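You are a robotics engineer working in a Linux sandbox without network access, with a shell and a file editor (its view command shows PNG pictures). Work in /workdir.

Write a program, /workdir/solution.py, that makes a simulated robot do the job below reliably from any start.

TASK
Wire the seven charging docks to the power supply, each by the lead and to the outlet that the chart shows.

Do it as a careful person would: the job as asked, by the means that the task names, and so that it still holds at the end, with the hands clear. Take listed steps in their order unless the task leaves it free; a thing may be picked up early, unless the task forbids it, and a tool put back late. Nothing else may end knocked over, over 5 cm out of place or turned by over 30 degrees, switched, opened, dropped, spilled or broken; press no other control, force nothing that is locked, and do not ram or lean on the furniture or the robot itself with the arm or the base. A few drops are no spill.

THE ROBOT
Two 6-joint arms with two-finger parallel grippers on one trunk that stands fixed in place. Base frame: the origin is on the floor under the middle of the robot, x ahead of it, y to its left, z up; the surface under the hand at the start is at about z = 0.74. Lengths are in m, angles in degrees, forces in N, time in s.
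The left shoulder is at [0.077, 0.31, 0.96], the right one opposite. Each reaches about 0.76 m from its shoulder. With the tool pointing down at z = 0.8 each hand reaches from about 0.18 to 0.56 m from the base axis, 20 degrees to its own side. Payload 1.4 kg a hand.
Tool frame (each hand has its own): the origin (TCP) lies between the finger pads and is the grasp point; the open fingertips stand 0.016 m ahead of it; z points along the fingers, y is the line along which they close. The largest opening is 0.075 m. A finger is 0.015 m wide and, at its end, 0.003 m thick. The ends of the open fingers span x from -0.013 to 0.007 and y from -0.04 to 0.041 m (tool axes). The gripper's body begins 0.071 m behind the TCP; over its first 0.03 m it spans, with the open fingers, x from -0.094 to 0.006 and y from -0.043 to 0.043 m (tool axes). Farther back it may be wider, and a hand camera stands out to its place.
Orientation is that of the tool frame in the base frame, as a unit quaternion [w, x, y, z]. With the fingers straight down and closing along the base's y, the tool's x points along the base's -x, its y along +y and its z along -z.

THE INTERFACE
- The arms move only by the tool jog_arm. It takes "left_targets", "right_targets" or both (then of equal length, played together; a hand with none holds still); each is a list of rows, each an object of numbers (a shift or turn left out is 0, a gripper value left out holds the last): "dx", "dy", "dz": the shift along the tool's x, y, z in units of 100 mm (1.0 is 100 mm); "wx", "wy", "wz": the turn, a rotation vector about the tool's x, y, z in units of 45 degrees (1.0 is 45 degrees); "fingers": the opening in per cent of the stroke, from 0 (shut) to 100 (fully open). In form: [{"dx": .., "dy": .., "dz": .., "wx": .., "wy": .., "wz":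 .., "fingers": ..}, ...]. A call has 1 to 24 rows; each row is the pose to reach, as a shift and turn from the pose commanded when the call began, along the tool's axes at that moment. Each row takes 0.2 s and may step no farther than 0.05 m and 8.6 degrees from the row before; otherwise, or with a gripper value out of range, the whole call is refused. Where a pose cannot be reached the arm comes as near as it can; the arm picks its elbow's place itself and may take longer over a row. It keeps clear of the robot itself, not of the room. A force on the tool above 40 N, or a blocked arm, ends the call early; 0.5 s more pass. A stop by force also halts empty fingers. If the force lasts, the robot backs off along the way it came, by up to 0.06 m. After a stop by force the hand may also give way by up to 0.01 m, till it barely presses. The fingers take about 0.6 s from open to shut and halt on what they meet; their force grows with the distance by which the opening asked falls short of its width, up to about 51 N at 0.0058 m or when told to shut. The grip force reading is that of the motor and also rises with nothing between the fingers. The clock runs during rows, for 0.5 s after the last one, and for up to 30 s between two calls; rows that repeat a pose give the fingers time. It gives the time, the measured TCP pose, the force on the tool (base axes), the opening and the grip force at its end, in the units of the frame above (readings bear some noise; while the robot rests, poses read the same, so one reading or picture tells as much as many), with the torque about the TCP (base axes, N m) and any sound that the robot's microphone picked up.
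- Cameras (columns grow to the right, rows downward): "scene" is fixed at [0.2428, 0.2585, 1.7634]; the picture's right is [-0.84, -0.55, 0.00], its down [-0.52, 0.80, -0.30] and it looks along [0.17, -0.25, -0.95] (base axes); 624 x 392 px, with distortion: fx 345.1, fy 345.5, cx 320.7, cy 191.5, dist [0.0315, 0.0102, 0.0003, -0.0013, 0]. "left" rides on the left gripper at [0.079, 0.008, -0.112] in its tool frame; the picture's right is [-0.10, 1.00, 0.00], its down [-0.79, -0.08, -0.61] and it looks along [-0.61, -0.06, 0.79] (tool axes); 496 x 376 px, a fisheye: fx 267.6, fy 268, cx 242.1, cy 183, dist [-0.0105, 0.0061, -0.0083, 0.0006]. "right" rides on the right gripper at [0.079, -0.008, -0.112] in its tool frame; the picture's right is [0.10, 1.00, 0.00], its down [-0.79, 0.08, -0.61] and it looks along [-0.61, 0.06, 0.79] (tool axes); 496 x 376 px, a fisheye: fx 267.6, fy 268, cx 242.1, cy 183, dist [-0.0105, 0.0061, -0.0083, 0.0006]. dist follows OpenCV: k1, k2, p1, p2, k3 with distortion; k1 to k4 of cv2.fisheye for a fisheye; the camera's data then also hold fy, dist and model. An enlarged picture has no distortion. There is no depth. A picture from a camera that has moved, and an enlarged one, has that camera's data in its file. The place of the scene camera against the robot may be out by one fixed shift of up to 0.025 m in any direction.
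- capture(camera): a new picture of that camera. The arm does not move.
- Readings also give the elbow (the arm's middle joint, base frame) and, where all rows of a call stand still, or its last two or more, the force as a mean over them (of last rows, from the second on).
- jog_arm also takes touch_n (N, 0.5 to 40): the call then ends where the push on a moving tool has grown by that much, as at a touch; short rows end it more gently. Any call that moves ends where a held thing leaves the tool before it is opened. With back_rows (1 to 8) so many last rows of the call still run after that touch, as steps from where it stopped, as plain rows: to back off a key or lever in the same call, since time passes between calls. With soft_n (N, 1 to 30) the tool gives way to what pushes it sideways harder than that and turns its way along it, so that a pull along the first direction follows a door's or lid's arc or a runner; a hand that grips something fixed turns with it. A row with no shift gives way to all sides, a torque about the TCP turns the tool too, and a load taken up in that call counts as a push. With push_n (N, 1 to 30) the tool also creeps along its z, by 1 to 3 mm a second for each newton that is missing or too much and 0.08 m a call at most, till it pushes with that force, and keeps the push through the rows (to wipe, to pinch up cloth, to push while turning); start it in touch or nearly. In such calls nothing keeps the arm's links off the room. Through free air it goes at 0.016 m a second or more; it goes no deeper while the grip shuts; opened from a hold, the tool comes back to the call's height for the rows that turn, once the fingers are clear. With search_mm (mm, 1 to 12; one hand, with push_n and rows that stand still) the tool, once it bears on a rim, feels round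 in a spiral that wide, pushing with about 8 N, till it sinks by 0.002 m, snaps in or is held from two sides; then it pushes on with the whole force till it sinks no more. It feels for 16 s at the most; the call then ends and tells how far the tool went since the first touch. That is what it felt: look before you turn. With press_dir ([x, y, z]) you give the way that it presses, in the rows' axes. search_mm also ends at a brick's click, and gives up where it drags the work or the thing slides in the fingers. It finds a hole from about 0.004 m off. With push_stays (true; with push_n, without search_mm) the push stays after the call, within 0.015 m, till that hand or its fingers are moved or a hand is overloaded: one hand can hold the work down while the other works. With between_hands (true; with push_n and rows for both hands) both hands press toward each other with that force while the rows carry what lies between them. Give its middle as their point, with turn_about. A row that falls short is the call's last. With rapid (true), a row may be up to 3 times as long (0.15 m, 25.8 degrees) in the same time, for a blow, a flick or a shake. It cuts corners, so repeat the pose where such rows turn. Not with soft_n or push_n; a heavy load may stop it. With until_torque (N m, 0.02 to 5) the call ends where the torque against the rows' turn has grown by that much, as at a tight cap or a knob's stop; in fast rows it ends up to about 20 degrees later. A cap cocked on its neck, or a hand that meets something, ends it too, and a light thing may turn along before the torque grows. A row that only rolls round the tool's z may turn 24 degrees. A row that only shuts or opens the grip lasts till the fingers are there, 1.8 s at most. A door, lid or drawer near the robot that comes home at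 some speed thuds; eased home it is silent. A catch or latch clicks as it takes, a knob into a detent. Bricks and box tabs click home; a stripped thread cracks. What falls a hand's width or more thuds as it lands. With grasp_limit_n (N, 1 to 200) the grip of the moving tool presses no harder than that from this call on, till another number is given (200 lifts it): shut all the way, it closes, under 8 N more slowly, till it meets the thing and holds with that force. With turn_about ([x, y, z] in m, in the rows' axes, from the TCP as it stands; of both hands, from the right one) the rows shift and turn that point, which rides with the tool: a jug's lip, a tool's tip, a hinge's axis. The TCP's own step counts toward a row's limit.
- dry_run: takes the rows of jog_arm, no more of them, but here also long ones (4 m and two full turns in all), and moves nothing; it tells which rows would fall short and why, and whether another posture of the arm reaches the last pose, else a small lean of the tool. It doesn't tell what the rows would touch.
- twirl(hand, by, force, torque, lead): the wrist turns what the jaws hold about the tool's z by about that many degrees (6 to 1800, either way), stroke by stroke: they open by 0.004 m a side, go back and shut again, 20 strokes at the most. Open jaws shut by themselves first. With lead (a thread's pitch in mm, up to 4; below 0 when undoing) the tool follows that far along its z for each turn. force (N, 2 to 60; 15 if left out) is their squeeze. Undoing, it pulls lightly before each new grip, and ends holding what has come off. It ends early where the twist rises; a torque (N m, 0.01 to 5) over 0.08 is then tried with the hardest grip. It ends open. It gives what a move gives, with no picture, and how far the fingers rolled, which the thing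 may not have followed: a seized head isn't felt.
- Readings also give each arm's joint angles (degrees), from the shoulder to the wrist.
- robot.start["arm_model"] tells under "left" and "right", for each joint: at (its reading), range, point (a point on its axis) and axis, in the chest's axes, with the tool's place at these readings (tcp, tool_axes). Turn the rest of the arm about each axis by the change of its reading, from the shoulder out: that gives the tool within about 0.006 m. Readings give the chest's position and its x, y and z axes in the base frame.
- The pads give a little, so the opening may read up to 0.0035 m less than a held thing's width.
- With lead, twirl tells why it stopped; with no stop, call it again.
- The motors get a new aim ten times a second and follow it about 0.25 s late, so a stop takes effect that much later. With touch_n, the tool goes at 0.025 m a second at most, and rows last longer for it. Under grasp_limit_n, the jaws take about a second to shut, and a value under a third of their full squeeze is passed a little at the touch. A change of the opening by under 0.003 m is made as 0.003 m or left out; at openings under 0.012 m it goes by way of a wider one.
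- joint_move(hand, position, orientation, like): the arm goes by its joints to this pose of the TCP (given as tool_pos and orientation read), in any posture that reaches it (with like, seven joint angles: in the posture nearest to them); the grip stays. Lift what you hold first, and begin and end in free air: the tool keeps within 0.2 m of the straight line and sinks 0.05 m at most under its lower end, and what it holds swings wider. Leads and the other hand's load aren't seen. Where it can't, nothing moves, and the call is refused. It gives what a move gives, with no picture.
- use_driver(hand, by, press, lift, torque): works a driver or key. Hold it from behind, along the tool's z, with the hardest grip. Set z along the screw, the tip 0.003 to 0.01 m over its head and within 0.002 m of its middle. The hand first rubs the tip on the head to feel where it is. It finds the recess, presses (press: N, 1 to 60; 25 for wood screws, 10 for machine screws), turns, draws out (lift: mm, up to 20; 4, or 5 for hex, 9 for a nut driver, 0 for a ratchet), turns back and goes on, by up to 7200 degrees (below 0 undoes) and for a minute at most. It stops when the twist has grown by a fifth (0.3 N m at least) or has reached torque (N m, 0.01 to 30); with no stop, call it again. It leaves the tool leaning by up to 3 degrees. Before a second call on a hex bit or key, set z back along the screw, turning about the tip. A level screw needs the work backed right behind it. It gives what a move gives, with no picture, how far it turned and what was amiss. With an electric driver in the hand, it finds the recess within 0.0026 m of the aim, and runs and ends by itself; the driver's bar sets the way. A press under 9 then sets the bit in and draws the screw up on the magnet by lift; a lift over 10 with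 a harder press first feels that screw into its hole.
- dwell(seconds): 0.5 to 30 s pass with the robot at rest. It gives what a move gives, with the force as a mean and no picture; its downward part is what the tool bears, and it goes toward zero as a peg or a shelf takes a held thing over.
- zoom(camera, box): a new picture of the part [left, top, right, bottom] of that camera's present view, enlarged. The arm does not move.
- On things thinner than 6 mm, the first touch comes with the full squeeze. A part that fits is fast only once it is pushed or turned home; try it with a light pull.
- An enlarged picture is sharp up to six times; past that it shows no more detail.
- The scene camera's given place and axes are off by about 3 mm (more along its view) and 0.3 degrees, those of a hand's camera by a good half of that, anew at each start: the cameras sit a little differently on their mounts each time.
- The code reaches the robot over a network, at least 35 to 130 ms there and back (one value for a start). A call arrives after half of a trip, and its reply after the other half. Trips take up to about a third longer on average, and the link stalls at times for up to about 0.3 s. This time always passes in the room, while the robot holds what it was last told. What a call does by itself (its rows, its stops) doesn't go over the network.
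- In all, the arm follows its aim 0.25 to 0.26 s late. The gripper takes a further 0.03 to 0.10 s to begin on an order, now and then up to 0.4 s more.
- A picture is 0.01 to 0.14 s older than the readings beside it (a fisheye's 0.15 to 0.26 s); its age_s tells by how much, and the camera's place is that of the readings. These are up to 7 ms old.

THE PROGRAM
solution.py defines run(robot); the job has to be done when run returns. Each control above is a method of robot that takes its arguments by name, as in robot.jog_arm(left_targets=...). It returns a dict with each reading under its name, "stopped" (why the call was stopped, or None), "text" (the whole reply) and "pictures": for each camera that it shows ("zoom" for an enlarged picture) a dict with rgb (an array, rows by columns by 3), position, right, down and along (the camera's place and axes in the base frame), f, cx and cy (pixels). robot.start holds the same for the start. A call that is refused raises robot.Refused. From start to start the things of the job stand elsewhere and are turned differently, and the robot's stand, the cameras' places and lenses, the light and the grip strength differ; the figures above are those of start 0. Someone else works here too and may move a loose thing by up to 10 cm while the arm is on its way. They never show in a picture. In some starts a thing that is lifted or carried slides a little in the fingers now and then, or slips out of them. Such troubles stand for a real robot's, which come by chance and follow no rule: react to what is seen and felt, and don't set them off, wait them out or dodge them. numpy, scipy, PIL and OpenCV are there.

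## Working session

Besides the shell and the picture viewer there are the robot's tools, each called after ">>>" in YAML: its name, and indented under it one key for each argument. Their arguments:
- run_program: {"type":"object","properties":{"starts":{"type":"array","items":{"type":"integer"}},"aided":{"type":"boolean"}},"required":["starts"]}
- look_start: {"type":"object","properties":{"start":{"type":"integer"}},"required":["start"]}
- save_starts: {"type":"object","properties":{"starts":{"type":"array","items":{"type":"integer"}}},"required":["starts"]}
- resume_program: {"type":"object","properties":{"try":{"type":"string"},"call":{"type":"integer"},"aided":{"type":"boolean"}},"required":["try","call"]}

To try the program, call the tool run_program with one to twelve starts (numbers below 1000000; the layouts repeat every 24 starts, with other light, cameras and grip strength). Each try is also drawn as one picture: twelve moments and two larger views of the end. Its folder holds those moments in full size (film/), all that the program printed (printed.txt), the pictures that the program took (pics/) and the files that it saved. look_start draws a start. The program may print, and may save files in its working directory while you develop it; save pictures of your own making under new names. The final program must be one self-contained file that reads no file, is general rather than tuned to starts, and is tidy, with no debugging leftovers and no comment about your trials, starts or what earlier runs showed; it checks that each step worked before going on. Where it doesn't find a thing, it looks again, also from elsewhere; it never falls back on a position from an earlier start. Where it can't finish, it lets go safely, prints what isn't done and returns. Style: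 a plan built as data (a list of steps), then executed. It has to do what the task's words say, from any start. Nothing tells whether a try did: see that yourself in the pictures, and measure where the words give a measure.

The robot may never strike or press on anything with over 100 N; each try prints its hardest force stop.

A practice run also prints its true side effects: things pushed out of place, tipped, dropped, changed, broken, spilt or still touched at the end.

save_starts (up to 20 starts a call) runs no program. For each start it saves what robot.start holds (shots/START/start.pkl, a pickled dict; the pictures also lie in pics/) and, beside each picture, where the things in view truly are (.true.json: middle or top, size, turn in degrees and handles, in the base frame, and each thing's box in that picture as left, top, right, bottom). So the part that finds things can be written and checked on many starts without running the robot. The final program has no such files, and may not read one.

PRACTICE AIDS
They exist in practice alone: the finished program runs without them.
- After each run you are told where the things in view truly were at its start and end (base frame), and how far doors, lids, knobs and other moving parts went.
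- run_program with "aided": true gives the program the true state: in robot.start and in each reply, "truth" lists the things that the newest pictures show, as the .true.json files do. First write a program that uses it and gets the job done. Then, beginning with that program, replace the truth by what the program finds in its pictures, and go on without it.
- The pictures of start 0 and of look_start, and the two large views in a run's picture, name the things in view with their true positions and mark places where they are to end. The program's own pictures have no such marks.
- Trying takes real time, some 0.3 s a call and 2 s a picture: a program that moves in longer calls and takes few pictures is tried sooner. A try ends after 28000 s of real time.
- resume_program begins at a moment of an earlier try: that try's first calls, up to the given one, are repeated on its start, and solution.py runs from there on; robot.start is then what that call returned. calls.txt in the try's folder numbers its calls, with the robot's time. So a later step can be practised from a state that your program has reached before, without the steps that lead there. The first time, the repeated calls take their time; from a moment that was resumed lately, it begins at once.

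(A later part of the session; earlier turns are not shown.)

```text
[c866 v158]   haul (-122.2 59.7 81.3 h-56.4 p0.9) strain 0.3 0.0133
[c867 v158]   haul (-74.0 38.5 80.6 h-37.7 p0.8) strain 0.4 0.0133
[c868 v158]   haul (-25.3 18.2 85.3 h-18.8 p-0.2) strain 0.3 0.0133
[c869 v158]   haul (21.9 1.5 83.0 h0.1 p-0.4) strain 0.3 0.0133
[c870 v158]   haul (20.4 -0.1 57.2 h0.2 p-0.9) strain 0.3 0.0133
[c873 v160] held (8.7 -0.2 -12.1 h-0.3 p0.7) 0.86 heel [-5.97  0.15 -4.65] expected [-7.03  0.18 -4.06] w 0.0133
[c873 v160] socket True [ 0.   -0.57  0.27] tip [-14.35   0.62   1.22] bias [-0.08 -0.13  0.05 -0.3  -0.05 -0.05] elbow 96
[c879 v160] near [-5.15 -1.03 -0.31]
[c880 v160] poke [ 4.87 -0.2  -1.5 ]
[c881 v160]   push (4, 4) [ 7.01  0.05 -0.22] 0.0133 
[c882 v160]   push (8, 11, 11) [10.23 -1.14  1.47] 0.0133 
[c883 v160]   stop: stopped in row 5 (right hand): the arm was blocked; the commanded pose is now the measured one
[c883 v160]   push (11, 15, 18, 20, 20) [15.34 -0.24  0.5 ] 0.0133 snap
[c887 v160] ===== check_all ()
[c898 v164] shortfalls {'battery dock': [-0.1, -0.2], 'mister dock': [0.1, -0.1], 'outlet 1': [0.1, 0.2], 'outlet 2': [0.6, 1.0], 'outlet 3': [-0.1, -0.1], 'outlet 4': [0.0, -0.1], 'outlet 5': [-0.0, -0.0], 'outlet 6': [0.1, 0.1], 'outlet 7': [0.0, 0.0], 'pager dock': [0.1], 'radio dock': [-0.1, -0.3], 'scanner dock': [0.9, 0.2], 'scrubber dock': [-0.1, -0.0], 'torch dock': [0.9]} set()
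[c898 v164] ===== finish ()
14 of 14 plugs are seen to be fully in
real time 2424 in calls 2355

start 170: the program ran to its end; ended at 1559 s after 1007 calls; force stops 0; side effects: none; picture: runs/028_start170/film.png
truly, at the start (base frame, m): red lead middle [0.368, 0.133, 0.743]; red plug middle [0.466, 0.198, 0.747], turned 112.0 degrees; red plug middle [0.483, 0.156, 0.747], turned 112.0 degrees; blue lead middle [0.25, 0.065, 0.743]; blue plug middle [0.365, 0.062, 0.747], turned 80.0 degrees; blue plug middle [0.362, 0.044, 0.747], turned 90.0 degrees; yellow lead middle [0.332, -0.008, 0.743]; yellow plug middle [0.449, -0.008, 0.747], turned 79.0 degrees; yellow plug middle [0.439, -0.053, 0.747], turned 78.0 degrees; green lead middle [0.279, -0.112, 0.743]; green plug middle [0.395, -0.097, 0.747], turned 86.0 degrees; green plug middle [0.392, -0.143, 0.747], turned 86.0 degrees; white lead middle [0.255, -0.208, 0.743]; white plug middle [0.371, -0.186, 0.747], turned 90.0 degrees; white plug middle [0.37, -0.232, 0.747], turned 90.0 degrees; orange lead middle [0.426, -0.331, 0.744]
truly, at the end (base frame, m): red lead middle [0.423, 0.07, 0.769]; red plug middle [0.556, 0.06, 0.819], turned 90.0 degrees; red plug middle [0.481, 0.0, 0.764], turned 90.0 degrees; blue lead middle [0.435, -0.136, 0.77]; blue plug middle [0.555, -0.12, 0.819], turned 90.0 degrees; blue plug middle [0.48, -0.079, 0.765], turned 88.0 degrees; yellow lead middle [0.428, -0.184, 0.767]; yellow plug middle [0.556, -0.21, 0.819], turned 90.0 degrees; yellow plug middle [0.481, -0.24, 0.764], turned 90.0 degrees; green lead middle [0.439, 0.074, 0.776]; green plug middle [0.48, -0.04, 0.764], turned 90.0 degrees; green plug middle [0.556, 0.15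, 0.819], turned 90.0 degrees; white lead middle [0.437, -0.035, 0.77]; white plug middle [0.481, -0.12, 0.763], turned 89.0 degrees; white plug middle [0.556, -0.03, 0.819], turned 91.0 degrees; orange lead middle [0.423, -0.302, 0.767]
, 20) [11.52 -0.6   1.11] 0.0133 
[c935 v150]   stop: stopped in row 9 (right hand): the arm was blocked; the commanded pose is now the measured one
[c935 v150]   push (12, 18, 23, 26, 26) [16.09 -0.63  1.98] 0.0133 snap
[c938 v150] ===== check_all ()
[c949 v154] shortfalls {'battery dock': [0.1, 0.1], 'mister dock': [0.2, 0.2], 'outlet 1': [0.0, 0.1], 'outlet 2': [0.0, 0.1], 'outlet 3': [-0.1, -0.0], 'outlet 4': [1.5, 1.6], 'outlet 5': [-0.1, 0.0], 'outlet 6': [-0.4, -0.0], 'outlet 7': [0.0, -0.1], 'pager dock': [-0.1], 'radio dock': [-0.2, -0.2], 'scanner dock': [0.7, 0.4], 'scrubber dock': [-0.0, 0.2], 'torch dock': [0.1]} set()
[c949 v154] ===== reseat ('outlet 4', np.float64(0.0015185030974823113))
[c956 v156] hover (-14.7 0.1 -0.3 h-1.3 p2.1) 1.00 (-18.9 -0.1 2.5 h-1.0 p-0.9) 0.98 (-18.7 0.0 11.1 h0.7 p1.0) 0.30
[c959 v156] down 6.8 [6.32 4.01 4.21]
[c960 v156] grip 0.0129
[c974 v160] shortfalls {'battery dock': [0.1, -0.0], 'mister dock': [0.2, 0.1], 'outlet 1': [0.0, 0.2], 'outlet 2': [-0.0, 0.2], 'outlet 3': [-0.0, -0.0], 'outlet 4': [1.4, 1.4], 'outlet 5': [-0.1, 0.1], 'outlet 6': [-0.3, -0.0], 'outlet 7': [0.0, -0.0], 'pager dock': [-0.1], 'radio dock': [-0.2, -0.2], 'scanner dock': [0.7, 0.4], 'scrubber dock': [-0.3, 0.0], 'torch dock': [0.2]} set()
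[c974 v160] ===== reseat ('outlet 4', np.float64(0.0014102784940397753))
[c981 v162] hover (-14.3 0.6 -0.3 h-2.9 p1.6) 1.00 (-18.4 0.5 2.5 h-2.4 p-1.3) 0.98 (-17.9 0.3 10.9 h-0.4 p0.4) 0.37
[c985 v162] down 0.3 [0.98 1.65 0.31]
[c986 v162] grip 0.0133
[c987 v162]   push (4, 4) [12.07 -1.06  1.49] 0.0133 
[c988 v162]   push (8, 11, 11) [15.32 -2.46  3.07] 0.0133 
[c989 v162]   stop: stopped in row 5 (right hand): the arm was blocked; the commanded pose is now the measured one
[c989 v162]   push (11, 15, 18, 20, 20) [13.11 -0.59  1.84] 0.0133 
[c991 v162]   stop: stopped in row 9 (right hand): the arm was blocked; the commanded pose is now the measured one
[c991 v162]   push (12, 18, 23, 26, 26) [13.26 -0.94  1.95] 0.0133 
[c1006 v166] shortfalls {'battery dock': [0.0, -0.0], 'mister dock': [0.2, 0.1], 'outlet 1': [0.0, 0.1], 'outlet 2': [-0.0, 0.1], 'outlet 3': [-0.1, 0.0], 'outlet 4': [0.2, 0.5], 'outlet 5': [-0.2, 0.0], 'outlet 6': [-0.3, 0.0], 'outlet 7': [-0.0, -0.0], 'pager dock': [-0.1], 'radio dock': [-0.2, -0.3], 'scanner dock': [0.6, 0.3], 'scrubber dock': [-0.1, 0.2], 'torch dock': [0.1]} set()
[c1006 v166] ===== finish ()
14 of 14 plugs are seen to be fully in
real time 2802 in calls 2731

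start 171: the program ran to its end; ended at 1189 s after 818 calls; force stops 0; side effects: none; picture: runs/028_start171/film.png
truly, at the start (base frame, m): red lead middle [0.408, 0.228, 0.743]; red plug middle [0.499, 0.228, 0.747], turned 113.0 degrees; red plug middle [0.517, 0.186, 0.747], turned 113.0 degrees; blue lead middle [0.317, 0.176, 0.743]; blue plug middle [0.431, 0.203, 0.747], turned 92.0 degrees; blue plug middle [0.433, 0.157, 0.747], turned 92.0 degrees; yellow lead middle [0.274, 0.053, 0.743]; yellow plug middle [0.381, 0.102, 0.747], turned 103.0 degrees; yellow plug middle [0.391, 0.057, 0.747], turned 103.0 degrees; green lead middle [0.354, 0.009, 0.743]; green plug middle [0.456, 0.072, 0.747], turned 101.0 degrees; green plug middle [0.465, 0.027, 0.747], turned 101.0 degrees; white lead middle [0.297, -0.143, 0.743]; white plug middle [0.393, -0.076, 0.747], turned 114.0 degrees; white plug middle [0.412, -0.118, 0.747], turned 114.0 degrees; orange lead middle [0.41, -0.311, 0.743]
truly, at the end (base frame, m): red lead middle [0.461, 0.2, 0.77]; red plug middle [0.556, 0.16, 0.819], turned 90.0 degrees; red plug middle [0.481, 0.1, 0.764], turned 90.0 degrees; blue lead middle [0.431, -0.042, 0.784]; blue plug middle [0.556, -0.02, 0.819], turned 91.0 degrees; blue plug middle [0.481, 0.02, 0.764], turned 90.0 degrees; yellow lead middle [0.421, -0.106, 0.771]; yellow plug middle [0.481, -0.14, 0.764], turned 90.0 degrees; yellow plug middle [0.556, -0.11, 0.819], turned 90.0 degrees; green lead middle [0.438, 0.169, 0.779]; green plug middle [0.481, 0.06, 0.764], turned 90.0 degrees; green plug middle [0.556, 0.25, 0.819], turned 90.0 degrees; white lead middle [0.434, 0.065, 0.773]; white plug middle [0.481, -0.02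, 0.764], turned 90.0 degrees; white plug middle [0.556, 0.07, 0.819], turned 90.0 degrees; orange lead middle [0.424, -0.215, 0.767]

[c764 v148] socket True [0.   1.14 0.75] tip [-14.63  -0.3   -0.61] bias [-0.    0.05 -0.01 -0.31 -0.08  0.12] elbow 91
[c766 v148] near [-7.8   0.45  0.12]
[c767 v148] poke [ 4.16  0.   -0.2 ]
[c768 v148]   push (4, 4) [5.61 0.33 0.84] 0.0135 
[c769 v148]   push (8, 11, 11) [11.53  1.12  1.85] 0.0135 
[c770 v148]   push (11, 15, 18, 20, 20) [19.71  2.23  3.18] 0.0135 snap
[c774 v148] ===== connect ('scrubber dock',)
[c777 v149] survey right -30 blue(-60.1 -28.1 -18.5 h-56.5 p-1.5)
[c779 v150] crossing 0
[c779 v150] choice insert right 0.03 (-61.4 -29.5 -19.4 h-57.3 p-0.4) 1 place (-61.4 -29.5 -19.4 h-57.3 p-0.4) hold (11.2 0.0 -12.2 h0.0 p-6.0)
[c782 v151] hover (-61.5 -29.2 -17.8 h-56.6 p0.8) 1.00 (-63.2 -26.9 -16.2 h-56.5 p-0.9) 1.00 (-67.1 -20.6 -10.1 h-55.7 p0.6) 0.35 (-62.0 -28.5 -17.3 h-56.6 p0.3) 1.00
[c784 v151] down 1.9 [-1.22  0.06  1.86]
[c785 v151] grip 0.0137
[c787 v152] held (14.6 0.2 -11.4 h0.4 p-4.9) 1.0 heel [-11.28  -0.11  -6.43] expected [-8.67  0.   -5.2 ] w 0.0135
[c787 v152] fit True draped False
[c788 v152]   haul (-93.1 13.4 77.5 h-56.4 p7.7) strain 0.7 0.0135
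[c789 v152]   haul (-38.3 6.4 77.0 h-28.7 p5.9) strain 0.4 0.0135
[c790 v152]   haul (14.1 -1.0 81.0 h-0.3 p4.7) strain 0.7 0.0135
[c791 v152]   haul (13.8 2.9 59.8 h-0.3 p5.2) strain 0.6 0.0135
[c794 v154] held (14.0 0.1 -11.1 h0.1 p-4.7) 0.96 heel [-10.69  -0.05  -6.67] expected [-11.27  -0.08  -6.44] w 0.0135
[c794 v154] socket True [-0.   -0.34  0.57] tip [-12.51  -0.39   0.98] bias [ 0.05 -0.06 -0.35 -0.12  0.19  0.1 ] elbow 76
[c797 v154] near [-6.94  0.32 -0.4 ]
[c798 v154] poke [ 3.78 -1.38 -1.8 ]
[c799 v154]   push (4, 4) [ 8.17 -1.86  1.98] 0.0135 
[c800 v154]   push (8, 11, 11) [12.02 -1.26  1.78] 0.0135 
[c801 v154]   push (11, 15, 18, 20, 20) [17.99 -2.32  2.98] 0.0135 
[c802 v154]   stop: stopped in row 7 (right hand): the arm was blocked; the commanded pose is now the measured one
[c802 v154]   push (12, 18, 23, 26, 26) [17.69 -0.41  1.65] 0.0135 snap
[c806 v154] ===== check_all ()
[c817 v158] shortfalls {'battery dock': [-0.2, -0.0], 'mister dock': [0.0, 0.1], 'outlet 1': [0.0, 0.1], 'outlet 2': [-0.2, -0.2], 'outlet 3': [-0.2, -0.2], 'outlet 4': [-0.1, 0.1], 'outlet 5': [0.1, 0.1], 'outlet 6': [-0.1, -0.0], 'outlet 7': [-0.1, -0.0], 'pager dock': [-0.1], 'radio dock': [0.1, 0.2], 'scanner dock': [0.2, 0.1], 'scrubber dock': [0.1, 0.2], 'torch dock': [-0.1]} set()
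[c817 v158] ===== finish ()
14 of 14 plugs are seen to be fully in
real time 2069 in calls 2004

start 172: the program ran to its end; ended at 1054 s after 738 calls; force stops 0; side effects: none; picture: runs/028_start172/film.png
truly, at the start (base frame, m): red lead middle [0.423, 0.164, 0.743]; red plug middle [0.506, 0.245, 0.747], turned 122.0 degrees; red plug middle [0.533, 0.207, 0.747], turned 124.0 degrees; blue lead middle [0.338, 0.167, 0.744]; blue plug middle [0.454, 0.179, 0.748], turned 82.0 degrees; blue plug middle [0.451, 0.13, 0.748], turned 80.0 degrees; yellow lead middle [0.298, 0.086, 0.743]; yellow plug middle [0.415, 0.092, 0.747], turned 81.0 degrees; yellow plug middle [0.408, 0.046, 0.747], turned 81.0 degrees; green lead middle [0.291, -0.002, 0.743]; green plug middle [0.408, 0.003, 0.747], turned 81.0 degrees; green plug middle [0.401, -0.042, 0.747], turned 81.0 degrees; white lead middle [0.309, -0.098, 0.743]; white plug middle [0.426, -0.099, 0.747], turned 78.0 degrees; white plug middle [0.417, -0.144, 0.747], turned 78.0 degrees; orange lead middle [0.338, -0.194, 0.743]
truly, at the end (base frame, m): red lead middle [0.432, 0.179, 0.771]; red plug middle [0.556, 0.16, 0.819], turned 90.0 degrees; red plug middle [0.481, 0.1, 0.764], turned 90.0 degrees; blue lead middle [0.421, -0.036, 0.771]; blue plug middle [0.48, 0.021, 0.765], turned 89.0 degrees; blue plug middle [0.556, -0.02, 0.819], turned 90.0 degrees; yellow lead middle [0.427, -0.079, 0.77]; yellow plug middle [0.556, -0.109, 0.819], turned 88.0 degrees; yellow plug middle [0.48, -0.139, 0.765], turned 87.0 degrees; green lead middle [0.431, 0.174, 0.775]; green plug middle [0.481, 0.06, 0.764], turned 90.0 degrees; green plug middle [0.556, 0.25, 0.819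], turned 90.0 degrees; white lead middle [0.433, 0.064, 0.774]; white plug middle [0.481, -0.02, 0.764], turned 90.0 degrees; white plug middle [0.556, 0.07, 0.819], turned 90.0 degrees; orange lead middle [0.424, -0.215, 0.767]
 v128]   push (8, 11, 11) [11.14  1.01  2.02] 0.0135 
[c682 v128]   stop: stopped in row 5 (left hand): the arm was blocked; the commanded pose is now the measured one
[c682 v128]   push (11, 15, 18, 20, 20) [12.29 -0.43  0.75] 0.0135 
[c684 v128]   stop: stopped in row 9 (left hand): the arm was blocked; the commanded pose is now the measured one
[c684 v128]   push (12, 18, 23, 26, 26) [17.7   0.18  1.94] 0.0135 snap
[c688 v128] ===== connect ('scrubber dock',)
[c692 v129] survey right -30 blue(-122.2 -34.2 -19.4 h-19.6 p-8.7)
[c694 v130] crossing 0
[c694 v130] choice insert right 0.04 (-121.3 -37.0 -19.1 h-19.9 p-7.5) 1 place (-121.3 -37.0 -19.1 h-19.9 p-7.5) hold (9.2 0.0 -12.0 h0.0 p-6.0)
[c697 v131] hover (-119.8 -37.6 -16.4 h-19.9 p-7.9) 1.00 (-122.5 -36.7 -14.5 h-19.7 p-9.4) 1.00 (-126.6 -35.4 -11.6 h-19.6 p-11.8) 0.96 (-121.4 -37.0 -15.2 h-19.8 p-9.0) 1.00
[c701 v131] down -0.5 [-0.21  1.38 -0.53]
[c702 v131] grip 0.0133
[c704 v132] held (13.1 -0.0 -10.1 h-0.4 p-3.2) 0.93 heel [-9.91 -0.04 -7.26] expected [-6.15  0.   -5.85] w 0.0133
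[c704 v132] fit True draped False
[c705 v132]   haul (-151.9 -34.4 78.4 h-21.5 p2.6) strain 3.4 0.0133
[c706 v132]   haul (-101.6 -15.6 78.1 h-13.3 p1.3) strain 0.2 0.0133
[c707 v132]   haul (-41.9 -8.4 79.6 h-6.5 p2.1) strain 0.2 0.0133
[c708 v132]   haul (15.0 1.2 79.9 h0.5 p2.9) strain 0.3 0.0133
[c709 v132]   haul (16.3 0.3 54.9 h0.7 p3.1) strain 0.1 0.0133
[c712 v134] held (12.7 -0.0 -10.0 h-0.4 p-3.3) 0.9 heel [-9.48 -0.03 -7.4 ] expected [-9.91 -0.01 -7.27] w 0.0133
[c712 v134] socket True [-0.   -0.45  1.48] tip [-14.52   1.9   -1.99] bias [ 0.19  0.06 -0.53  0.25  0.18  0.19] elbow 73
[c718 v134] near [-8.1  -0.46 -0.51]
[c719 v134] poke [ 6.02 -0.23  0.18]
[c720 v134]   push (4, 4) [ 8.27 -0.54  0.93] 0.0133 
[c721 v134]   push (8, 11, 11) [12.34 -1.63  2.25] 0.0133 
[c722 v134]   push (11, 15, 18, 20, 20) [16.83 -2.81  3.61] 0.0133 
[c723 v134]   push (12, 18, 23, 26, 26) [22.33 -4.23  4.75] 0.0133 snap
[c727 v134] ===== check_all ()
[c737 v138] shortfalls {'battery dock': [0.1, 0.1], 'mister dock': [0.4, 0.1], 'outlet 1': [0.1, 0.4], 'outlet 2': [-0.1, 0.1], 'outlet 3': [0.0, 0.1], 'outlet 4': [-0.1, -0.2], 'outlet 5': [-0.1, 0.1], 'outlet 6': [-0.1, -0.1], 'outlet 7': [0.3, 0.1], 'pager dock': [-0.2], 'radio dock': [-0.4, -0.4], 'scanner dock': [0.5, 0.2], 'scrubber dock': [0.4, 0.6], 'torch dock': [0.2]} set()
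[c737 v138] ===== finish ()
14 of 14 plugs are seen to be fully in
real time 1873 in calls 1822

start 173: the program ran to its end; ended at 1101 s after 733 calls; force stops 0; side effects: none; picture: runs/028_start173/film.png
truly, at the start (base frame, m): red lead middle [0.308, 0.224, 0.744]; red plug middle [0.408, 0.288, 0.747], turned 111.0 degrees; red plug middle [0.422, 0.243, 0.748], turned 112.0 degrees; blue lead middle [0.421, 0.208, 0.743]; blue plug middle [0.527, 0.258, 0.747], turned 103.0 degrees; blue plug middle [0.539, 0.213, 0.747], turned 103.0 degrees; yellow lead middle [0.264, 0.066, 0.743]; yellow plug middle [0.375, 0.104, 0.747], turned 97.0 degrees; yellow plug middle [0.381, 0.058, 0.747], turned 97.0 degrees; green lead middle [0.282, -0.002, 0.743]; green plug middle [0.397, 0.021, 0.747], turned 90.0 degrees; green plug middle [0.397, -0.025, 0.747], turned 90.0 degrees; white lead middle [0.284, -0.144, 0.744]; white plug middle [0.378, -0.083, 0.747], turned 108.0 degrees; white plug middle [0.403, -0.121, 0.747], turned 107.0 degrees; orange lead middle [0.276, -0.195, 0.744]
truly, at the end (base frame, m): red lead middle [0.433, 0.179, 0.769]; red plug middle [0.556, 0.16, 0.819], turned 90.0 degrees; red plug middle [0.481, 0.1, 0.764], turned 90.0 degrees; blue lead middle [0.437, -0.045, 0.775]; blue plug middle [0.556, -0.02, 0.819], turned 90.0 degrees; blue plug middle [0.481, 0.02, 0.764], turned 90.0 degrees; yellow lead middle [0.425, -0.088, 0.769]; yellow plug middle [0.556, -0.11, 0.819], turned 89.0 degrees; yellow plug middle [0.481, -0.14, 0.764], turned 90.0 degrees; green lead middle [0.429, 0.174, 0.777]; green plug middle [0.481, 0.06, 0.764], turned 89.0 degrees; green plug middle [0.556, 0.25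, 0.819], turned 90.0 degrees; white lead middle [0.461, -0.031, 0.776]; white plug middle [0.48, -0.02, 0.764], turned 91.0 degrees; white plug middle [0.556, 0.07, 0.819], turned 90.0 degrees; orange lead middle [0.426, -0.205, 0.767]
 93
[c673 v126] near [-6.7  -0.31  0.03]
[c674 v126] poke [ 3.93 -0.63  0.02]
[c675 v126]   push (4, 4) [ 5.3  -0.17  1.16] 0.0133 
[c676 v126]   push (8, 11, 11) [9.88 1.31 1.94] 0.0133 
[c677 v126]   stop: stopped in row 5 (left hand): the arm was blocked; the commanded pose is now the measured one
[c677 v126]   push (11, 15, 18, 20, 20) [11.34 -0.06  1.64] 0.0133 
[c679 v126]   stop: stopped in row 9 (left hand): the arm was blocked; the commanded pose is now the measured one
[c679 v126]   push (12, 18, 23, 26, 26) [15.15 -0.27  1.66] 0.0133 snap
[c683 v126] ===== connect ('scrubber dock',)
[c687 v127] survey right -30 blue(-143.1 -48.9 -18.9 h-101.8 p0.6)
[c689 v128] crossing 0
[c689 v128] choice insert left 0.14 (-141.5 -47.6 -20.0 h-100.2 p1.3) 1 place (-141.5 -47.6 -20.0 h-100.2 p1.3) hold (13.8 0.0 -16.0 h0.0 p-6.0)
[c693 v129] hover (-143.1 -54.4 -17.6 h-100.5 p1.5) 1.00 (-142.4 -51.7 -16.1 h-100.6 p0.0) 1.00 (-140.6 -51.0 -9.5 h-98.9 p1.8) 0.22 (-143.0 -54.1 -17.4 h-100.5 p1.2) 1.00
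[c699 v129] down 0.2 [0.48 0.06 0.18]
[c700 v129] grip 0.0133
[c702 v130] held (13.7 -0.1 -16.5 h-0.9 p-5.2) 0.91 heel [-10.86  -0.1   -1.31] expected [-9.65  0.   -0.96] w 0.0133
[c702 v130] fit True draped False
[c703 v130]   haul (-127.2 3.2 86.1 h-100.6 p6.1) strain 0.1 0.0133
[c704 v130]   haul (-53.8 -2.5 85.3 h-50.0 p5.6) strain 0.4 0.0133
[c705 v130]   haul (14.6 -1.7 87.2 h0.7 p5.0) strain 0.3 0.0133
[c706 v130]   haul (16.0 -0.1 63.4 h1.0 p5.2) strain 0.6 0.0133
[c709 v132] held (13.6 -0.0 -16.4 h-1.1 p-4.9) 0.91 heel [-10.72  -0.17  -1.35] expected [-10.86  -0.13  -1.31] w 0.0133
[c709 v132] socket True [-0.    0.23  0.64] tip [-13.62  -0.37  -2.25] bias [-0.08 -0.01 -0.22 -0.16  0.11  0.08] elbow 66
[c715 v132] near [-5.07 -0.59  0.41]
[c716 v132] poke [ 4.9  -0.29 -0.19]
[c717 v132]   push (4, 4) [7.39 0.6  1.39] 0.0133 
[c718 v132]   push (8, 11, 11) [12.39  2.23  2.25] 0.0133 
[c719 v132]   push (11, 15, 18, 20, 20) [20.31  4.23  3.91] 0.0133 snap
[c723 v132] ===== check_all ()
[c732 v136] shortfalls {'battery dock': [-0.1, -0.1], 'mister dock': [0.1, 0.1], 'outlet 1': [0.1, 0.4], 'outlet 2': [0.1, 0.2], 'outlet 3': [-0.1, -0.2], 'outlet 4': [-0.0, 0.1], 'outlet 5': [0.0, 0.3], 'outlet 6': [0.1, 0.2], 'outlet 7': [-0.0, -0.2], 'pager dock': [-0.1], 'radio dock': [-0.5, -0.3], 'scanner dock': [0.4, 0.5], 'scrubber dock': [0.4, 0.1], 'torch dock': [0.2]} set()
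[c732 v136] ===== finish ()
14 of 14 plugs are seen to be fully in
real time 2009 in calls 1957

start 174: the program ran to its end; ended at 1118 s after 739 calls; force stops 0; side effects: none; picture: runs/028_start174/film.png
truly, at the start (base frame, m): red lead middle [0.417, 0.108, 0.743]; red plug middle [0.498, 0.194, 0.747], turned 124.0 degrees; red plug middle [0.523, 0.156, 0.747], turned 124.0 degrees; blue lead middle [0.287, 0.153, 0.743]; blue plug middle [0.393, 0.103, 0.747], turned 53.0 degrees; blue plug middle [0.366, 0.068, 0.747], turned 55.0 degrees; yellow lead middle [0.286, 0.03, 0.743]; yellow plug middle [0.402, 0.011, 0.747], turned 69.0 degrees; yellow plug middle [0.385, -0.032, 0.747], turned 69.0 degrees; green lead middle [0.351, -0.06, 0.743]; green plug middle [0.466, -0.082, 0.747], turned 68.0 degrees; green plug middle [0.449, -0.125, 0.747], turned 68.0 degrees; white lead middle [0.31, -0.226, 0.743]; white plug middle [0.424, -0.199, 0.747], turned 92.0 degrees; white plug middle [0.426, -0.244, 0.747], turned 92.0 degrees; orange lead middle [0.335, -0.321, 0.745]
truly, at the end (base frame, m): red lead middle [0.422, 0.066, 0.769]; red plug middle [0.556, 0.06, 0.819], turned 90.0 degrees; red plug middle [0.481, 0.0, 0.764], turned 90.0 degrees; blue lead middle [0.422, -0.134, 0.771]; blue plug middle [0.48, -0.08, 0.765], turned 91.0 degrees; blue plug middle [0.556, -0.12, 0.819], turned 90.0 degrees; yellow lead middle [0.425, -0.187, 0.768]; yellow plug middle [0.556, -0.21, 0.819], turned 90.0 degrees; yellow plug middle [0.481, -0.24, 0.764], turned 90.0 degrees; green lead middle [0.436, 0.074, 0.778]; green plug middle [0.481, -0.04, 0.764], turned 90.0 degrees; green plug middle [0.556, 0.15,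 0.819], turned 90.0 degrees; white lead middle [0.433, -0.036, 0.775]; white plug middle [0.481, -0.12, 0.764], turned 90.0 degrees; white plug middle [0.556, -0.03, 0.819], turned 91.0 degrees; orange lead middle [0.424, -0.316, 0.766]
v126] socket True [ 0.   -0.04 -1.79] tip [-12.82   0.52   1.26] bias [ 0.04  0.   -0.18 -0.18  0.23  0.15] elbow 109
[c688 v126] near [-6.24 -0.05  0.02]
[c689 v126] poke [ 3.66 -0.33  0.71]
[c690 v126]   push (4, 4) [ 5.9  -2.02  1.78] 0.0135 
[c691 v126]   push (8, 11, 11) [10.27 -4.24  3.36] 0.0135 
[c692 v126]   stop: stopped in row 5 (right hand): the arm was blocked; the commanded pose is now the measured one
[c692 v126]   push (11, 15, 18, 20, 20) [15.15 -0.6   2.75] 0.0135 snap
[c696 v126] ===== connect ('scrubber dock',)
[c698 v127] survey right -30 blue(-148.6 -30.0 -19.5 h-13.4 p-6.4)
[c700 v128] crossing 0
[c700 v128] choice insert right 0.00 (-146.6 -29.4 -20.4 h-14.2 p-2.1) 1 place (-146.6 -29.4 -20.4 h-14.2 p-2.1) hold (11.0 0.0 -11.0 h0.0 p0.0)
[c703 v129] hover (-146.4 -27.5 -18.7 h-14.0 p0.4) 1.00 (-149.0 -27.0 -16.6 h-13.8 p-1.9) 1.00 (-154.1 -26.1 -12.4 h-13.6 p-6.2) 0.65 (-147.2 -27.4 -18.0 h-13.9 p-0.2) 1.00
[c705 v129] down 0.8 [2.93 1.52 0.78]
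[c706 v129] grip 0.0135
[c708 v130] held (9.5 -0.0 -11.0 h-0.6 p1.7) 0.94 heel [-6.85 -0.04 -5.64] expected [-5.6  0.  -5.2] w 0.0135
[c708 v130] fit True draped False
[c709 v130]   haul (-158.0 -22.9 80.7 h-13.9 p-0.1) strain 0.1 0.0135
[c710 v130]   haul (-97.3 -12.4 80.5 h-9.4 p-0.4) strain 0.1 0.0135
[c711 v130]   haul (-41.5 -8.6 80.1 h-4.5 p-1.4) strain 0.3 0.0135
[c712 v130]   haul (18.3 -0.4 79.8 h0.8 p-1.9) strain 0.2 0.0135
[c713 v130]   haul (18.6 2.3 55.6 h0.9 p-1.6) strain 0.2 0.0135
[c716 v132] held (9.2 -0.0 -10.9 h-0.5 p1.6) 0.85 heel [-6.58 -0.03 -5.79] expected [-6.85 -0.05 -5.64] w 0.0135
[c716 v132] socket True [-0.   -0.51 -0.33] tip [-11.91  -0.7    0.56] bias [-0.12  0.17 -0.46  0.03  0.15 -0.21] elbow 90
[c719 v132] near [-7.31 -0.19  0.19]
[c720 v132] poke [ 4.33  0.05 -0.62]
[c721 v132]   push (4, 4) [ 5.83 -0.73  0.51] 0.0135 
[c722 v132]   push (8, 11, 11) [10.74 -2.9   2.05] 0.0135 
[c723 v132]   push (11, 15, 18, 20, 20) [18.57 -4.7   4.14] 0.0135 snap
[c727 v132] ===== check_all ()
[c738 v136] shortfalls {'battery dock': [0.0, -0.2], 'mister dock': [0.1, -0.0], 'outlet 1': [-0.0, 0.1], 'outlet 2': [-0.1, 0.0], 'outlet 3': [-0.1, -0.1], 'outlet 4': [0.1, 0.2], 'outlet 5': [-0.1, -0.1], 'outlet 6': [-0.2, 0.1], 'outlet 7': [0.0, -0.0], 'pager dock': [-0.1], 'radio dock': [0.1, -0.4], 'scanner dock': [0.5, 0.2], 'scrubber dock': [-0.0, -0.1], 'torch dock': [-0.0]} set()
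[c738 v136] ===== finish ()
14 of 14 plugs are seen to be fully in
real time 1996 in calls 1943

start 175: the program ran to its end; ended at 1355 s after 861 calls; force stops 0; side effects: none; picture: runs/028_start175/film.png
truly, at the start (base frame, m): red lead middle [0.391, 0.255, 0.743]; red plug middle [0.501, 0.293, 0.747], turned 97.0 degrees; red plug middle [0.507, 0.247, 0.747], turned 97.0 degrees; blue lead middle [0.268, 0.097, 0.744]; blue plug middle [0.356, 0.178, 0.747], turned 124.0 degrees; blue plug middle [0.379, 0.132, 0.748], turned 117.0 degrees; yellow lead middle [0.328, 0.147, 0.744]; yellow plug middle [0.447, 0.134, 0.747], turned 72.0 degrees; yellow plug middle [0.426, 0.089, 0.747], turned 73.0 degrees; green lead middle [0.344, 0.063, 0.743]; green plug middle [0.458, 0.032, 0.747], turned 64.0 degrees; green plug middle [0.437, -0.008, 0.747], turned 64.0 degrees; white lead middle [0.282, -0.08, 0.743]; white plug middle [0.398, -0.098, 0.747], turned 70.0 degrees; white plug middle [0.383, -0.141, 0.747], turned 70.0 degrees; orange lead middle [0.265, -0.222, 0.743]
truly, at the end (base frame, m): red lead middle [0.421, 0.167, 0.768]; red plug middle [0.556, 0.16, 0.819], turned 90.0 degrees; red plug middle [0.481, 0.1, 0.764], turned 90.0 degrees; blue lead middle [0.421, -0.034, 0.775]; blue plug middle [0.556, -0.02, 0.819], turned -90.0 degrees; blue plug middle [0.48, 0.021, 0.764], turned -92.0 degrees; yellow lead middle [0.429, -0.09, 0.772]; yellow plug middle [0.481, -0.14, 0.764], turned 90.0 degrees; yellow plug middle [0.556, -0.11, 0.818], turned 87.0 degrees; green lead middle [0.437, 0.175, 0.776]; green plug middle [0.481, 0.06, 0.764], turned 90.0 degrees; green plug middle [0.556, 0.25, 0.819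], turned 90.0 degrees; white lead middle [0.434, 0.065, 0.773]; white plug middle [0.481, -0.02, 0.764], turned 90.0 degrees; white plug middle [0.556, 0.07, 0.819], turned 90.0 degrees; orange lead middle [0.424, -0.215, 0.767]
ul (-103.7 -9.8 83.3 h-27.1 p1.0) strain 0.2 0.0135
[c805 v150]   haul (-44.2 -5.6 81.4 h-13.8 p0.4) strain 0.5 0.0135
[c806 v150]   haul (21.8 1.0 83.5 h-0.2 p0.1) strain 0.2 0.0135
[c807 v150]   haul (17.2 1.5 57.4 h0.2 p-0.3) strain 0.3 0.0135
[c810 v152] held (9.2 -0.0 -12.1 h0.1 p0.2) 0.91 heel [-6.38  0.04 -4.78] expected [-6.97  0.07 -4.44] w 0.0135
[c810 v152] socket True [-0.   -0.29  1.2 ] tip [-13.53  -1.12  -1.26] bias [-0.15  0.09 -0.23 -0.21 -0.05 -0.1 ] elbow 71
[c811 v152] near [-2.21  0.25 -0.38]
[c812 v152] poke [ 3.59 -2.26 -3.84]
[c813 v152]   push (4, 4) [ 7.24 -0.23  0.69] 0.0135 
[c814 v152]   push (8, 11, 11) [11.91 -2.25  1.6 ] 0.0135 
[c815 v152]   push (11, 15, 18, 20, 20) [20.13 -3.84  3.42] 0.0135 snap
[c819 v152] ===== check_all ()
[c829 v156] shortfalls {'battery dock': [0.0, 0.0], 'mister dock': [1.4, 1.2], 'outlet 1': [0.2, 0.2], 'outlet 2': [-0.2, -0.1], 'outlet 3': [-0.1, -0.0], 'outlet 4': [0.1, -0.0], 'outlet 5': [-0.1, 0.0], 'outlet 6': [0.0, 0.1], 'outlet 7': [-0.1, -0.1], 'pager dock': [-0.1], 'radio dock': [-0.3, -0.3], 'scanner dock': [0.5, 0.4], 'scrubber dock': [0.5, 0.5], 'torch dock': [0.1]} set()
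[c829 v156] ===== reseat ('mister dock', np.float64(0.001223759804731779))
[c836 v158] hover (62.0 -90.1 55.0 h-0.7 p1.3) 1.00 (58.0 -90.3 57.6 h-0.5 p-1.5) 1.00 (56.0 -90.2 65.7 h0.3 p0.7) 0.28
[c838 v158] down 0.5 [-1.28  0.19  0.55]
[c839 v158] grip 0.0135
[c840 v158]   push (4, 4) [12.38 -0.24  1.53] 0.0135 
[c841 v158]   stop: stopped in row 3 (right hand): the arm was blocked; the commanded pose is now the measured one
[c841 v158]   push (8, 11, 11) [12.38  0.02  1.13] 0.0135 
[c843 v158]   stop: stopped in row 7 (right hand): the arm was blocked; the commanded pose is now the measured one
[c843 v158]   push (11, 15, 18, 20, 20) [13.11 -0.26  1.96] 0.0135 
[c845 v158]   stop: stopped in row 9 (right hand): the arm was blocked; the commanded pose is now the measured one
[c845 v158]   push (12, 18, 23, 26, 26) [14.35 -0.44  2.63] 0.0135 
[c860 v162] shortfalls {'battery dock': [0.0, 0.1], 'mister dock': [0.8, 0.7], 'outlet 1': [0.1, 0.2], 'outlet 2': [-0.1, -0.1], 'outlet 3': [-0.2, 0.1], 'outlet 4': [0.0, -0.3], 'outlet 5': [-0.1, 0.1], 'outlet 6': [0.0, 0.1], 'outlet 7': [-0.0, -0.1], 'pager dock': [-0.1], 'radio dock': [-0.0, -0.1], 'scanner dock': [0.5, 0.1], 'scrubber dock': [0.2, 0.7], 'torch dock': [-0.0]} set()
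[c860 v162] ===== finish ()
14 of 14 plugs are seen to be fully in
real time 2530 in calls 2466

start 176: the program ran to its end; ended at 1377 s after 941 calls; force stops 0; side effects: none; picture: runs/028_start176/film.png
truly, at the start (base frame, m): red lead middle [0.378, 0.177, 0.744]; red plug middle [0.498, 0.184, 0.747], turned 85.0 degrees; red plug middle [0.484, 0.142, 0.747], turned 88.0 degrees; blue lead middle [0.336, 0.13, 0.744]; blue plug middle [0.441, 0.08, 0.747], turned 56.0 degrees; blue plug middle [0.418, 0.047, 0.747], turned 55.0 degrees; yellow lead middle [0.323, -0.061, 0.743]; yellow plug middle [0.431, -0.015, 0.747], turned 102.0 degrees; yellow plug middle [0.44, -0.06, 0.747], turned 102.0 degrees; green lead middle [0.335, -0.15, 0.743]; green plug middle [0.444, -0.108, 0.747], turned 100.0 degrees; green plug middle [0.452, -0.153, 0.747], turned 100.0 degrees; white lead middle [0.328, -0.252, 0.743]; white plug middle [0.432, -0.198, 0.747], turned 106.0 degrees; white plug middle [0.445, -0.242, 0.747], turned 106.0 degrees; orange lead middle [0.366, -0.326, 0.743]
truly, at the end (base frame, m): red lead middle [0.426, 0.074, 0.769]; red plug middle [0.556, 0.06, 0.819], turned 90.0 degrees; red plug middle [0.481, 0.0, 0.764], turned 89.0 degrees; blue lead middle [0.435, -0.15, 0.772]; blue plug middle [0.556, -0.12, 0.819], turned -91.0 degrees; blue plug middle [0.48, -0.079, 0.765], turned 88.0 degrees; yellow lead middle [0.428, -0.184, 0.765]; yellow plug middle [0.556, -0.21, 0.819], turned 90.0 degrees; yellow plug middle [0.481, -0.24, 0.764], turned 90.0 degrees; green lead middle [0.437, 0.074, 0.776]; green plug middle [0.48, -0.04, 0.764], turned 90.0 degrees; green plug middle [0.556, 0.15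, 0.819], turned 90.0 degrees; white lead middle [0.434, -0.035, 0.771]; white plug middle [0.48, -0.12, 0.763], turned 89.0 degrees; white plug middle [0.556, -0.03, 0.819], turned 90.0 degrees; orange lead middle [0.424, -0.315, 0.767]
c885 v164] hover (-12.0 120.8 0.1 h-0.2 p-0.5) 1.00 (-15.7 121.0 2.7 h-0.3 p-3.0) 1.00 (-22.2 120.8 9.6 h-0.9 p0.7) 0.43
[c888 v164] down -0.7 [-0.91 -1.05 -0.72]
[c889 v164] grip 0.0135
[c890 v164]   push (4, 4) [13.88  1.41  1.44] 0.0135 
[c891 v164]   stop: stopped in row 3 (left hand): the arm was blocked; the commanded pose is now the measured one
[c891 v164]   push (8, 11, 11) [13.59  1.14  0.95] 0.0135 
[c893 v164]   stop: stopped in row 7 (left hand): the arm was blocked; the commanded pose is now the measured one
[c893 v164]   push (11, 15, 18, 20, 20) [14.98  1.66  1.36] 0.0135 
[c895 v164]   stop: stopped in row 8 (left hand): the arm was blocked; the commanded pose is now the measured one
[c895 v164]   push (12, 18, 23, 26, 26) [15.3   1.84  1.8 ] 0.0135 
[c909 v168] shortfalls {'battery dock': [-0.1, -0.4], 'mister dock': [0.2, 0.1], 'outlet 1': [0.1, 0.1], 'outlet 2': [-0.1, 0.1], 'outlet 3': [0.1, 0.1], 'outlet 4': [0.4, 0.4], 'outlet 5': [-0.2, 0.1], 'outlet 6': [-0.3, 0.1], 'outlet 7': [-0.0, 0.0], 'pager dock': [0.0], 'radio dock': [-0.0, -0.1], 'scanner dock': [1.1, 0.5], 'scrubber dock': [-0.3, -0.2], 'torch dock': [1.1]} set()
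[c909 v168] ===== reseat ('torch dock', np.float64(0.0010739514150803556))
[c917 v170] hover (62.8 270.6 54.0 h0.4 p-0.7) 1.00 (58.2 270.9 57.2 h0.2 p-3.6) 0.91 (55.9 270.7 65.8 h-1.4 p0.3) 0.30
[c919 v170] down 1.0 [ 0.82 -0.71  1.02]
[c920 v170] grip 0.0135
[c921 v170]   push (4, 4) [13.52  0.74  0.31] 0.0135 
[c922 v170]   stop: stopped in row 3 (left hand): the arm was blocked; the commanded pose is now the measured one
[c922 v170]   push (8, 11, 11) [12.58  0.91 -0.24] 0.0135 
[c924 v170]   stop: stopped in row 7 (left hand): the arm was blocked; the commanded pose is now the measured one
[c924 v170]   push (11, 15, 18, 20, 20) [13.41  1.17  0.39] 0.0135 
[c926 v170]   stop: stopped in row 9 (left hand): the arm was blocked; the commanded pose is now the measured one
[c926 v170]   push (12, 18, 23, 26, 26) [14.49  1.49  1.36] 0.0135 
[c940 v174] shortfalls {'battery dock': [0.0, -0.3], 'mister dock': [0.3, 0.2], 'outlet 1': [0.0, 0.1], 'outlet 2': [-0.1, 0.1], 'outlet 3': [0.1, 0.1], 'outlet 4': [0.4, 0.5], 'outlet 5': [-0.2, -0.1], 'outlet 6': [-0.2, 0.0], 'outlet 7': [0.1, 0.0], 'pager dock': [-0.0], 'radio dock': [0.1, -0.1], 'scanner dock': [0.9, 0.6], 'scrubber dock': [-0.2, -0.1], 'torch dock': [0.1]} set()
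[c940 v174] ===== finish ()
14 of 14 plugs are seen to be fully in
real time 2355 in calls 2284

start 177: the program ran to its end; ended at 1227 s after 841 calls; force stops 0; side effects: none; picture: runs/028_start177/film.png
truly, at the start (base frame, m): red lead middle [0.281, 0.147, 0.743]; red plug middle [0.398, 0.125, 0.747], turned 63.0 degrees; red plug middle [0.377, 0.083, 0.747], turned 63.0 degrees; blue lead middle [0.348, -0.006, 0.743]; blue plug middle [0.456, 0.039, 0.747], turned 101.0 degrees; blue plug middle [0.465, -0.006, 0.747], turned 101.0 degrees; yellow lead middle [0.255, -0.104, 0.743]; yellow plug middle [0.367, -0.067, 0.747], turned 97.0 degrees; yellow plug middle [0.372, -0.113, 0.747], turned 97.0 degrees; green lead middle [0.358, -0.153, 0.743]; green plug middle [0.459, -0.092, 0.747], turned 106.0 degrees; green plug middle [0.472, -0.136, 0.747], turned 106.0 degrees; white lead middle [0.325, -0.288, 0.743]; white plug middle [0.428, -0.232, 0.747], turned 107.0 degrees; white plug middle [0.442, -0.276, 0.747], turned 107.0 degrees; orange lead middle [0.403, -0.374, 0.743]
truly, at the end (base frame, m): red lead middle [0.418, 0.011, 0.771]; red plug middle [0.556, 0.01, 0.819], turned 90.0 degrees; red plug middle [0.481, -0.05, 0.764], turned 89.0 degrees; blue lead middle [0.422, -0.185, 0.769]; blue plug middle [0.481, -0.13, 0.764], turned 90.0 degrees; blue plug middle [0.556, -0.17, 0.819], turned 90.0 degrees; yellow lead middle [0.425, -0.236, 0.768]; yellow plug middle [0.556, -0.26, 0.819], turned 90.0 degrees; yellow plug middle [0.481, -0.29, 0.764], turned 90.0 degrees; green lead middle [0.437, 0.025, 0.777]; green plug middle [0.48, -0.089, 0.764], turned 87.0 degrees; green plug middle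 [0.556, 0.1, 0.819], turned 91.0 degrees; white lead middle [0.438, -0.084, 0.766]; white plug middle [0.481, -0.17, 0.764], turned 89.0 degrees; white plug middle [0.556, -0.08, 0.818], turned 90.0 degrees; orange lead middle [0.424, -0.365, 0.767]
[c757 v135] ===== check_all ()
[c768 v139] shortfalls {'battery dock': [0.1, -0.3], 'mister dock': [0.1, 0.2], 'outlet 1': [-0.0, 0.1], 'outlet 2': [1.3, 1.1], 'outlet 3': [-0.1, 0.0], 'outlet 4': [0.1, -0.1], 'outlet 5': [2.2, 2.1], 'outlet 6': [-0.1, 0.1], 'outlet 7': [-0.1, -0.1], 'pager dock': [0.0], 'radio dock': [-0.0, -0.1], 'scanner dock': [0.9, 0.4], 'scrubber dock': [-0.0, 0.2], 'torch dock': [0.1]} set()
[c768 v139] ===== reseat ('outlet 2', np.float64(0.0011346589868135096))
[c776 v141] hover (-13.4 82.1 0.1 h-3.2 p0.1) 1.00 (-16.9 82.2 2.6 h-3.1 p-2.3) 0.94 (-14.6 82.5 11.0 h-1.9 p1.0) 0.37
[c781 v141] down 11.1 [ 2.24 -5.3  10.82]
[c782 v141] grip 0.0
[c782 v141] TROUBLE the fingers missed the green plug
[c786 v141] ===== reseat ('outlet 2', np.float64(0.0011346589868135096))
[c793 v143] hover (-14.4 81.7 -0.9 h-1.7 p1.6) 1.00 (-19.0 81.9 2.3 h-1.8 p-1.8) 0.85 (-15.7 81.7 11.2 h-0.1 p0.4) 0.22
[c797 v143] down -1.1 [-1.42  0.96 -1.07]
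[c798 v143] grip 0.0136
[c799 v143]   push (4, 4) [11.48  1.15  0.94] 0.0136 
[c800 v143]   push (8, 11, 11) [14.37  3.45  1.91] 0.0136 
[c801 v143]   push (11, 15, 18, 20, 20) [18.72  5.94  3.72] 0.0136 
[c805 v143] ===== reseat ('outlet 5', np.float64(0.002138578287374994))
[c813 v145] hover (-15.4 -40.2 -0.6 h0.2 p1.0) 0.91 (-19.0 -40.6 2.8 h1.4 p-5.7) 0.74 (-20.2 -41.7 10.7 h-1.4 p0.7) 0.31
[c818 v145] down 1.0 [1.41 0.34 1.03]
[c819 v145] grip 0.013
[c820 v145]   push (4, 4) [10.59 -0.86  1.19] 0.013 
[c821 v145]   stop: stopped in row 3 (right hand): the arm was blocked; the commanded pose is now the measured one
[c821 v145]   push (8, 11, 11) [ 9.93 -0.16  0.36] 0.013 
[c823 v145]   stop: stopped in row 7 (right hand): the arm was blocked; the commanded pose is now the measured one
[c823 v145]   push (11, 15, 18, 20, 20) [12.13 -0.55  1.34] 0.0133 
[c825 v145]   stop: stopped in row 9 (right hand): the arm was blocked; the commanded pose is now the measured one
[c825 v145]   push (12, 18, 23, 26, 26) [13.92 -0.57  3.42] 0.0133 
[c840 v149] shortfalls {'battery dock': [0.0, -0.2], 'mister dock': [0.2, 0.1], 'outlet 1': [0.2, 0.2], 'outlet 2': [-0.1, 0.0], 'outlet 3': [-0.2, 0.0], 'outlet 4': [-0.0, -0.0], 'outlet 5': [-0.1, 0.4], 'outlet 6': [-0.3, 0.2], 'outlet 7': [-0.0, -0.1], 'pager dock': [-0.0], 'radio dock': [-0.1, -0.3], 'scanner dock': [0.6, 1.0], 'scrubber dock': [0.1, 0.2], 'torch dock': [0.0]} set()
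[c840 v149] ===== finish ()
14 of 14 plugs are seen to be fully in
real time 2127 in calls 2068

start 178: the program ran to its end; ended at 1293 s after 827 calls; force stops 0; side effects: none; picture: runs/028_start178/film.png
truly, at the start (base frame, m): red lead middle [0.258, 0.16, 0.743]; red plug middle [0.367, 0.203, 0.747], turned 100.0 degrees; red plug middle [0.375, 0.158, 0.747], turned 100.0 degrees; blue lead middle [0.333, 0.03, 0.743]; blue plug middle [0.441, 0.076, 0.747], turned 102.0 degrees; blue plug middle [0.45, 0.031, 0.747], turned 102.0 degrees; yellow lead middle [0.259, -0.001, 0.744]; yellow plug middle [0.376, -0.008, 0.748], turned 77.0 degrees; yellow plug middle [0.365, -0.051, 0.747], turned 77.0 degrees; green lead middle [0.341, -0.098, 0.743]; green plug middle [0.448, -0.046, 0.747], turned 98.0 degrees; green plug middle [0.454, -0.091, 0.747], turned 98.0 degrees; white lead middle [0.258, -0.204, 0.745]; white plug middle [0.372, -0.174, 0.747], turned 98.0 degrees; white plug middle [0.373, -0.212, 0.748], turned 92.0 degrees; orange lead middle [0.268, -0.222, 0.744]
truly, at the end (base frame, m): red lead middle [0.424, 0.07, 0.769]; red plug middle [0.556, 0.06, 0.819], turned 90.0 degrees; red plug middle [0.481, 0.0, 0.764], turned 89.0 degrees; blue lead middle [0.438, -0.143, 0.776]; blue plug middle [0.556, -0.12, 0.819], turned 90.0 degrees; blue plug middle [0.481, -0.08, 0.764], turned 90.0 degrees; yellow lead middle [0.426, -0.185, 0.768]; yellow plug middle [0.556, -0.21, 0.819], turned 90.0 degrees; yellow plug middle [0.481, -0.24, 0.764], turned 90.0 degrees; green lead middle [0.438, 0.072, 0.778]; green plug middle [0.481, -0.04, 0.764], turned 90.0 degrees; green plug middle [0.556, 0.15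, 0.819], turned 90.0 degrees; white lead middle [0.461, -0.132, 0.775]; white plug middle [0.481, -0.12, 0.764], turned 90.0 degrees; white plug middle [0.556, -0.031, 0.819], turned 92.0 degrees; orange lead middle [0.424, -0.312, 0.767]
.0135
[c768 v140]   haul (16.5 -1.4 55.6 h-0.4 p-2.1) strain 0.4 0.0135
[c771 v142] held (11.0 -0.1 -11.8 h0.3 p1.8) 0.85 heel [-8.32  0.17 -4.84] expected [-9.16  0.22 -4.37] w 0.0135
[c771 v142] socket True [ 0.   -0.29  0.06] tip [-14.11   1.31   0.91] bias [-0.01  0.01 -0.24 -0.3   0.19  0.15] elbow 79
[c774 v142] near [-5.21 -0.53  0.42]
[c775 v142] poke [ 6.14  0.57 -0.08]
[c776 v142]   push (4, 4) [7.53 0.8  0.61] 0.0135 
[c777 v142]   push (8, 11, 11) [12.6   0.99  1.61] 0.0135 
[c778 v142]   push (11, 15, 18, 20, 20) [17.37  1.17  2.71] 0.0135 
[c779 v142]   stop: stopped in row 8 (right hand): the arm was blocked; the commanded pose is now the measured one
[c779 v142]   push (12, 18, 23, 26, 26) [16.8   0.38  1.52] 0.0135 snap
[c783 v142] ===== check_all ()
[c794 v146] shortfalls {'battery dock': [0.2, 0.1], 'mister dock': [0.0, -0.1], 'outlet 1': [-0.0, 0.2], 'outlet 2': [-0.1, 0.0], 'outlet 3': [-0.1, 0.5], 'outlet 4': [-0.1, 0.1], 'outlet 5': [1.5, 1.5], 'outlet 6': [-0.2, 0.1], 'outlet 7': [-0.0, -0.1], 'pager dock': [-0.1], 'radio dock': [0.0, 0.1], 'scanner dock': [0.1, 0.5], 'scrubber dock': [-0.1, -0.0], 'torch dock': [0.1]} set()
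[c794 v146] ===== reseat ('outlet 5', np.float64(0.001465848318615716))
[c801 v148] hover (-14.3 -40.8 -0.2 h0.6 p-0.4) 0.81 (-13.1 -41.6 5.2 h-1.3 p-0.5) 0.41 (-20.0 -40.9 10.3 h1.3 p0.9) 0.34
[c804 v148] down 5.7 [2.08 1.31 3.98]
[c805 v148] grip 0.013
[c806 v148]   push (4, 4) [11.3   0.98  0.22] 0.013 
[c807 v148]   stop: stopped in row 3 (right hand): the arm was blocked; the commanded pose is now the measured one
[c807 v148]   push (8, 11, 11) [10.46  0.78 -0.28] 0.013 
[c809 v148]   stop: stopped in row 7 (right hand): the arm was blocked; the commanded pose is now the measured one
[c809 v148]   push (11, 15, 18, 20, 20) [12.89  0.43  1.82] 0.013 
[c811 v148]   stop: stopped in row 9 (right hand): the arm was blocked; the commanded pose is now the measured one
[c811 v148]   push (12, 18, 23, 26, 26) [14.16  0.07  4.41] 0.0129 
[c826 v152] shortfalls {'battery dock': [0.0, 0.0], 'mister dock': [-0.0, 0.0], 'outlet 1': [-0.1, 0.2], 'outlet 2': [-0.1, 0.0], 'outlet 3': [-0.0, -0.0], 'outlet 4': [-0.1, 0.2], 'outlet 5': [-0.1, -0.1], 'outlet 6': [-0.0, 0.2], 'outlet 7': [-0.0, -0.2], 'pager dock': [-0.1], 'radio dock': [0.0, 0.1], 'scanner dock': [0.2, 0.5], 'scrubber dock': [0.0, -0.0], 'torch dock': [0.2]} set()
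[c826 v152] ===== finish ()
14 of 14 plugs are seen to be fully in
real time 2299 in calls 2241
```

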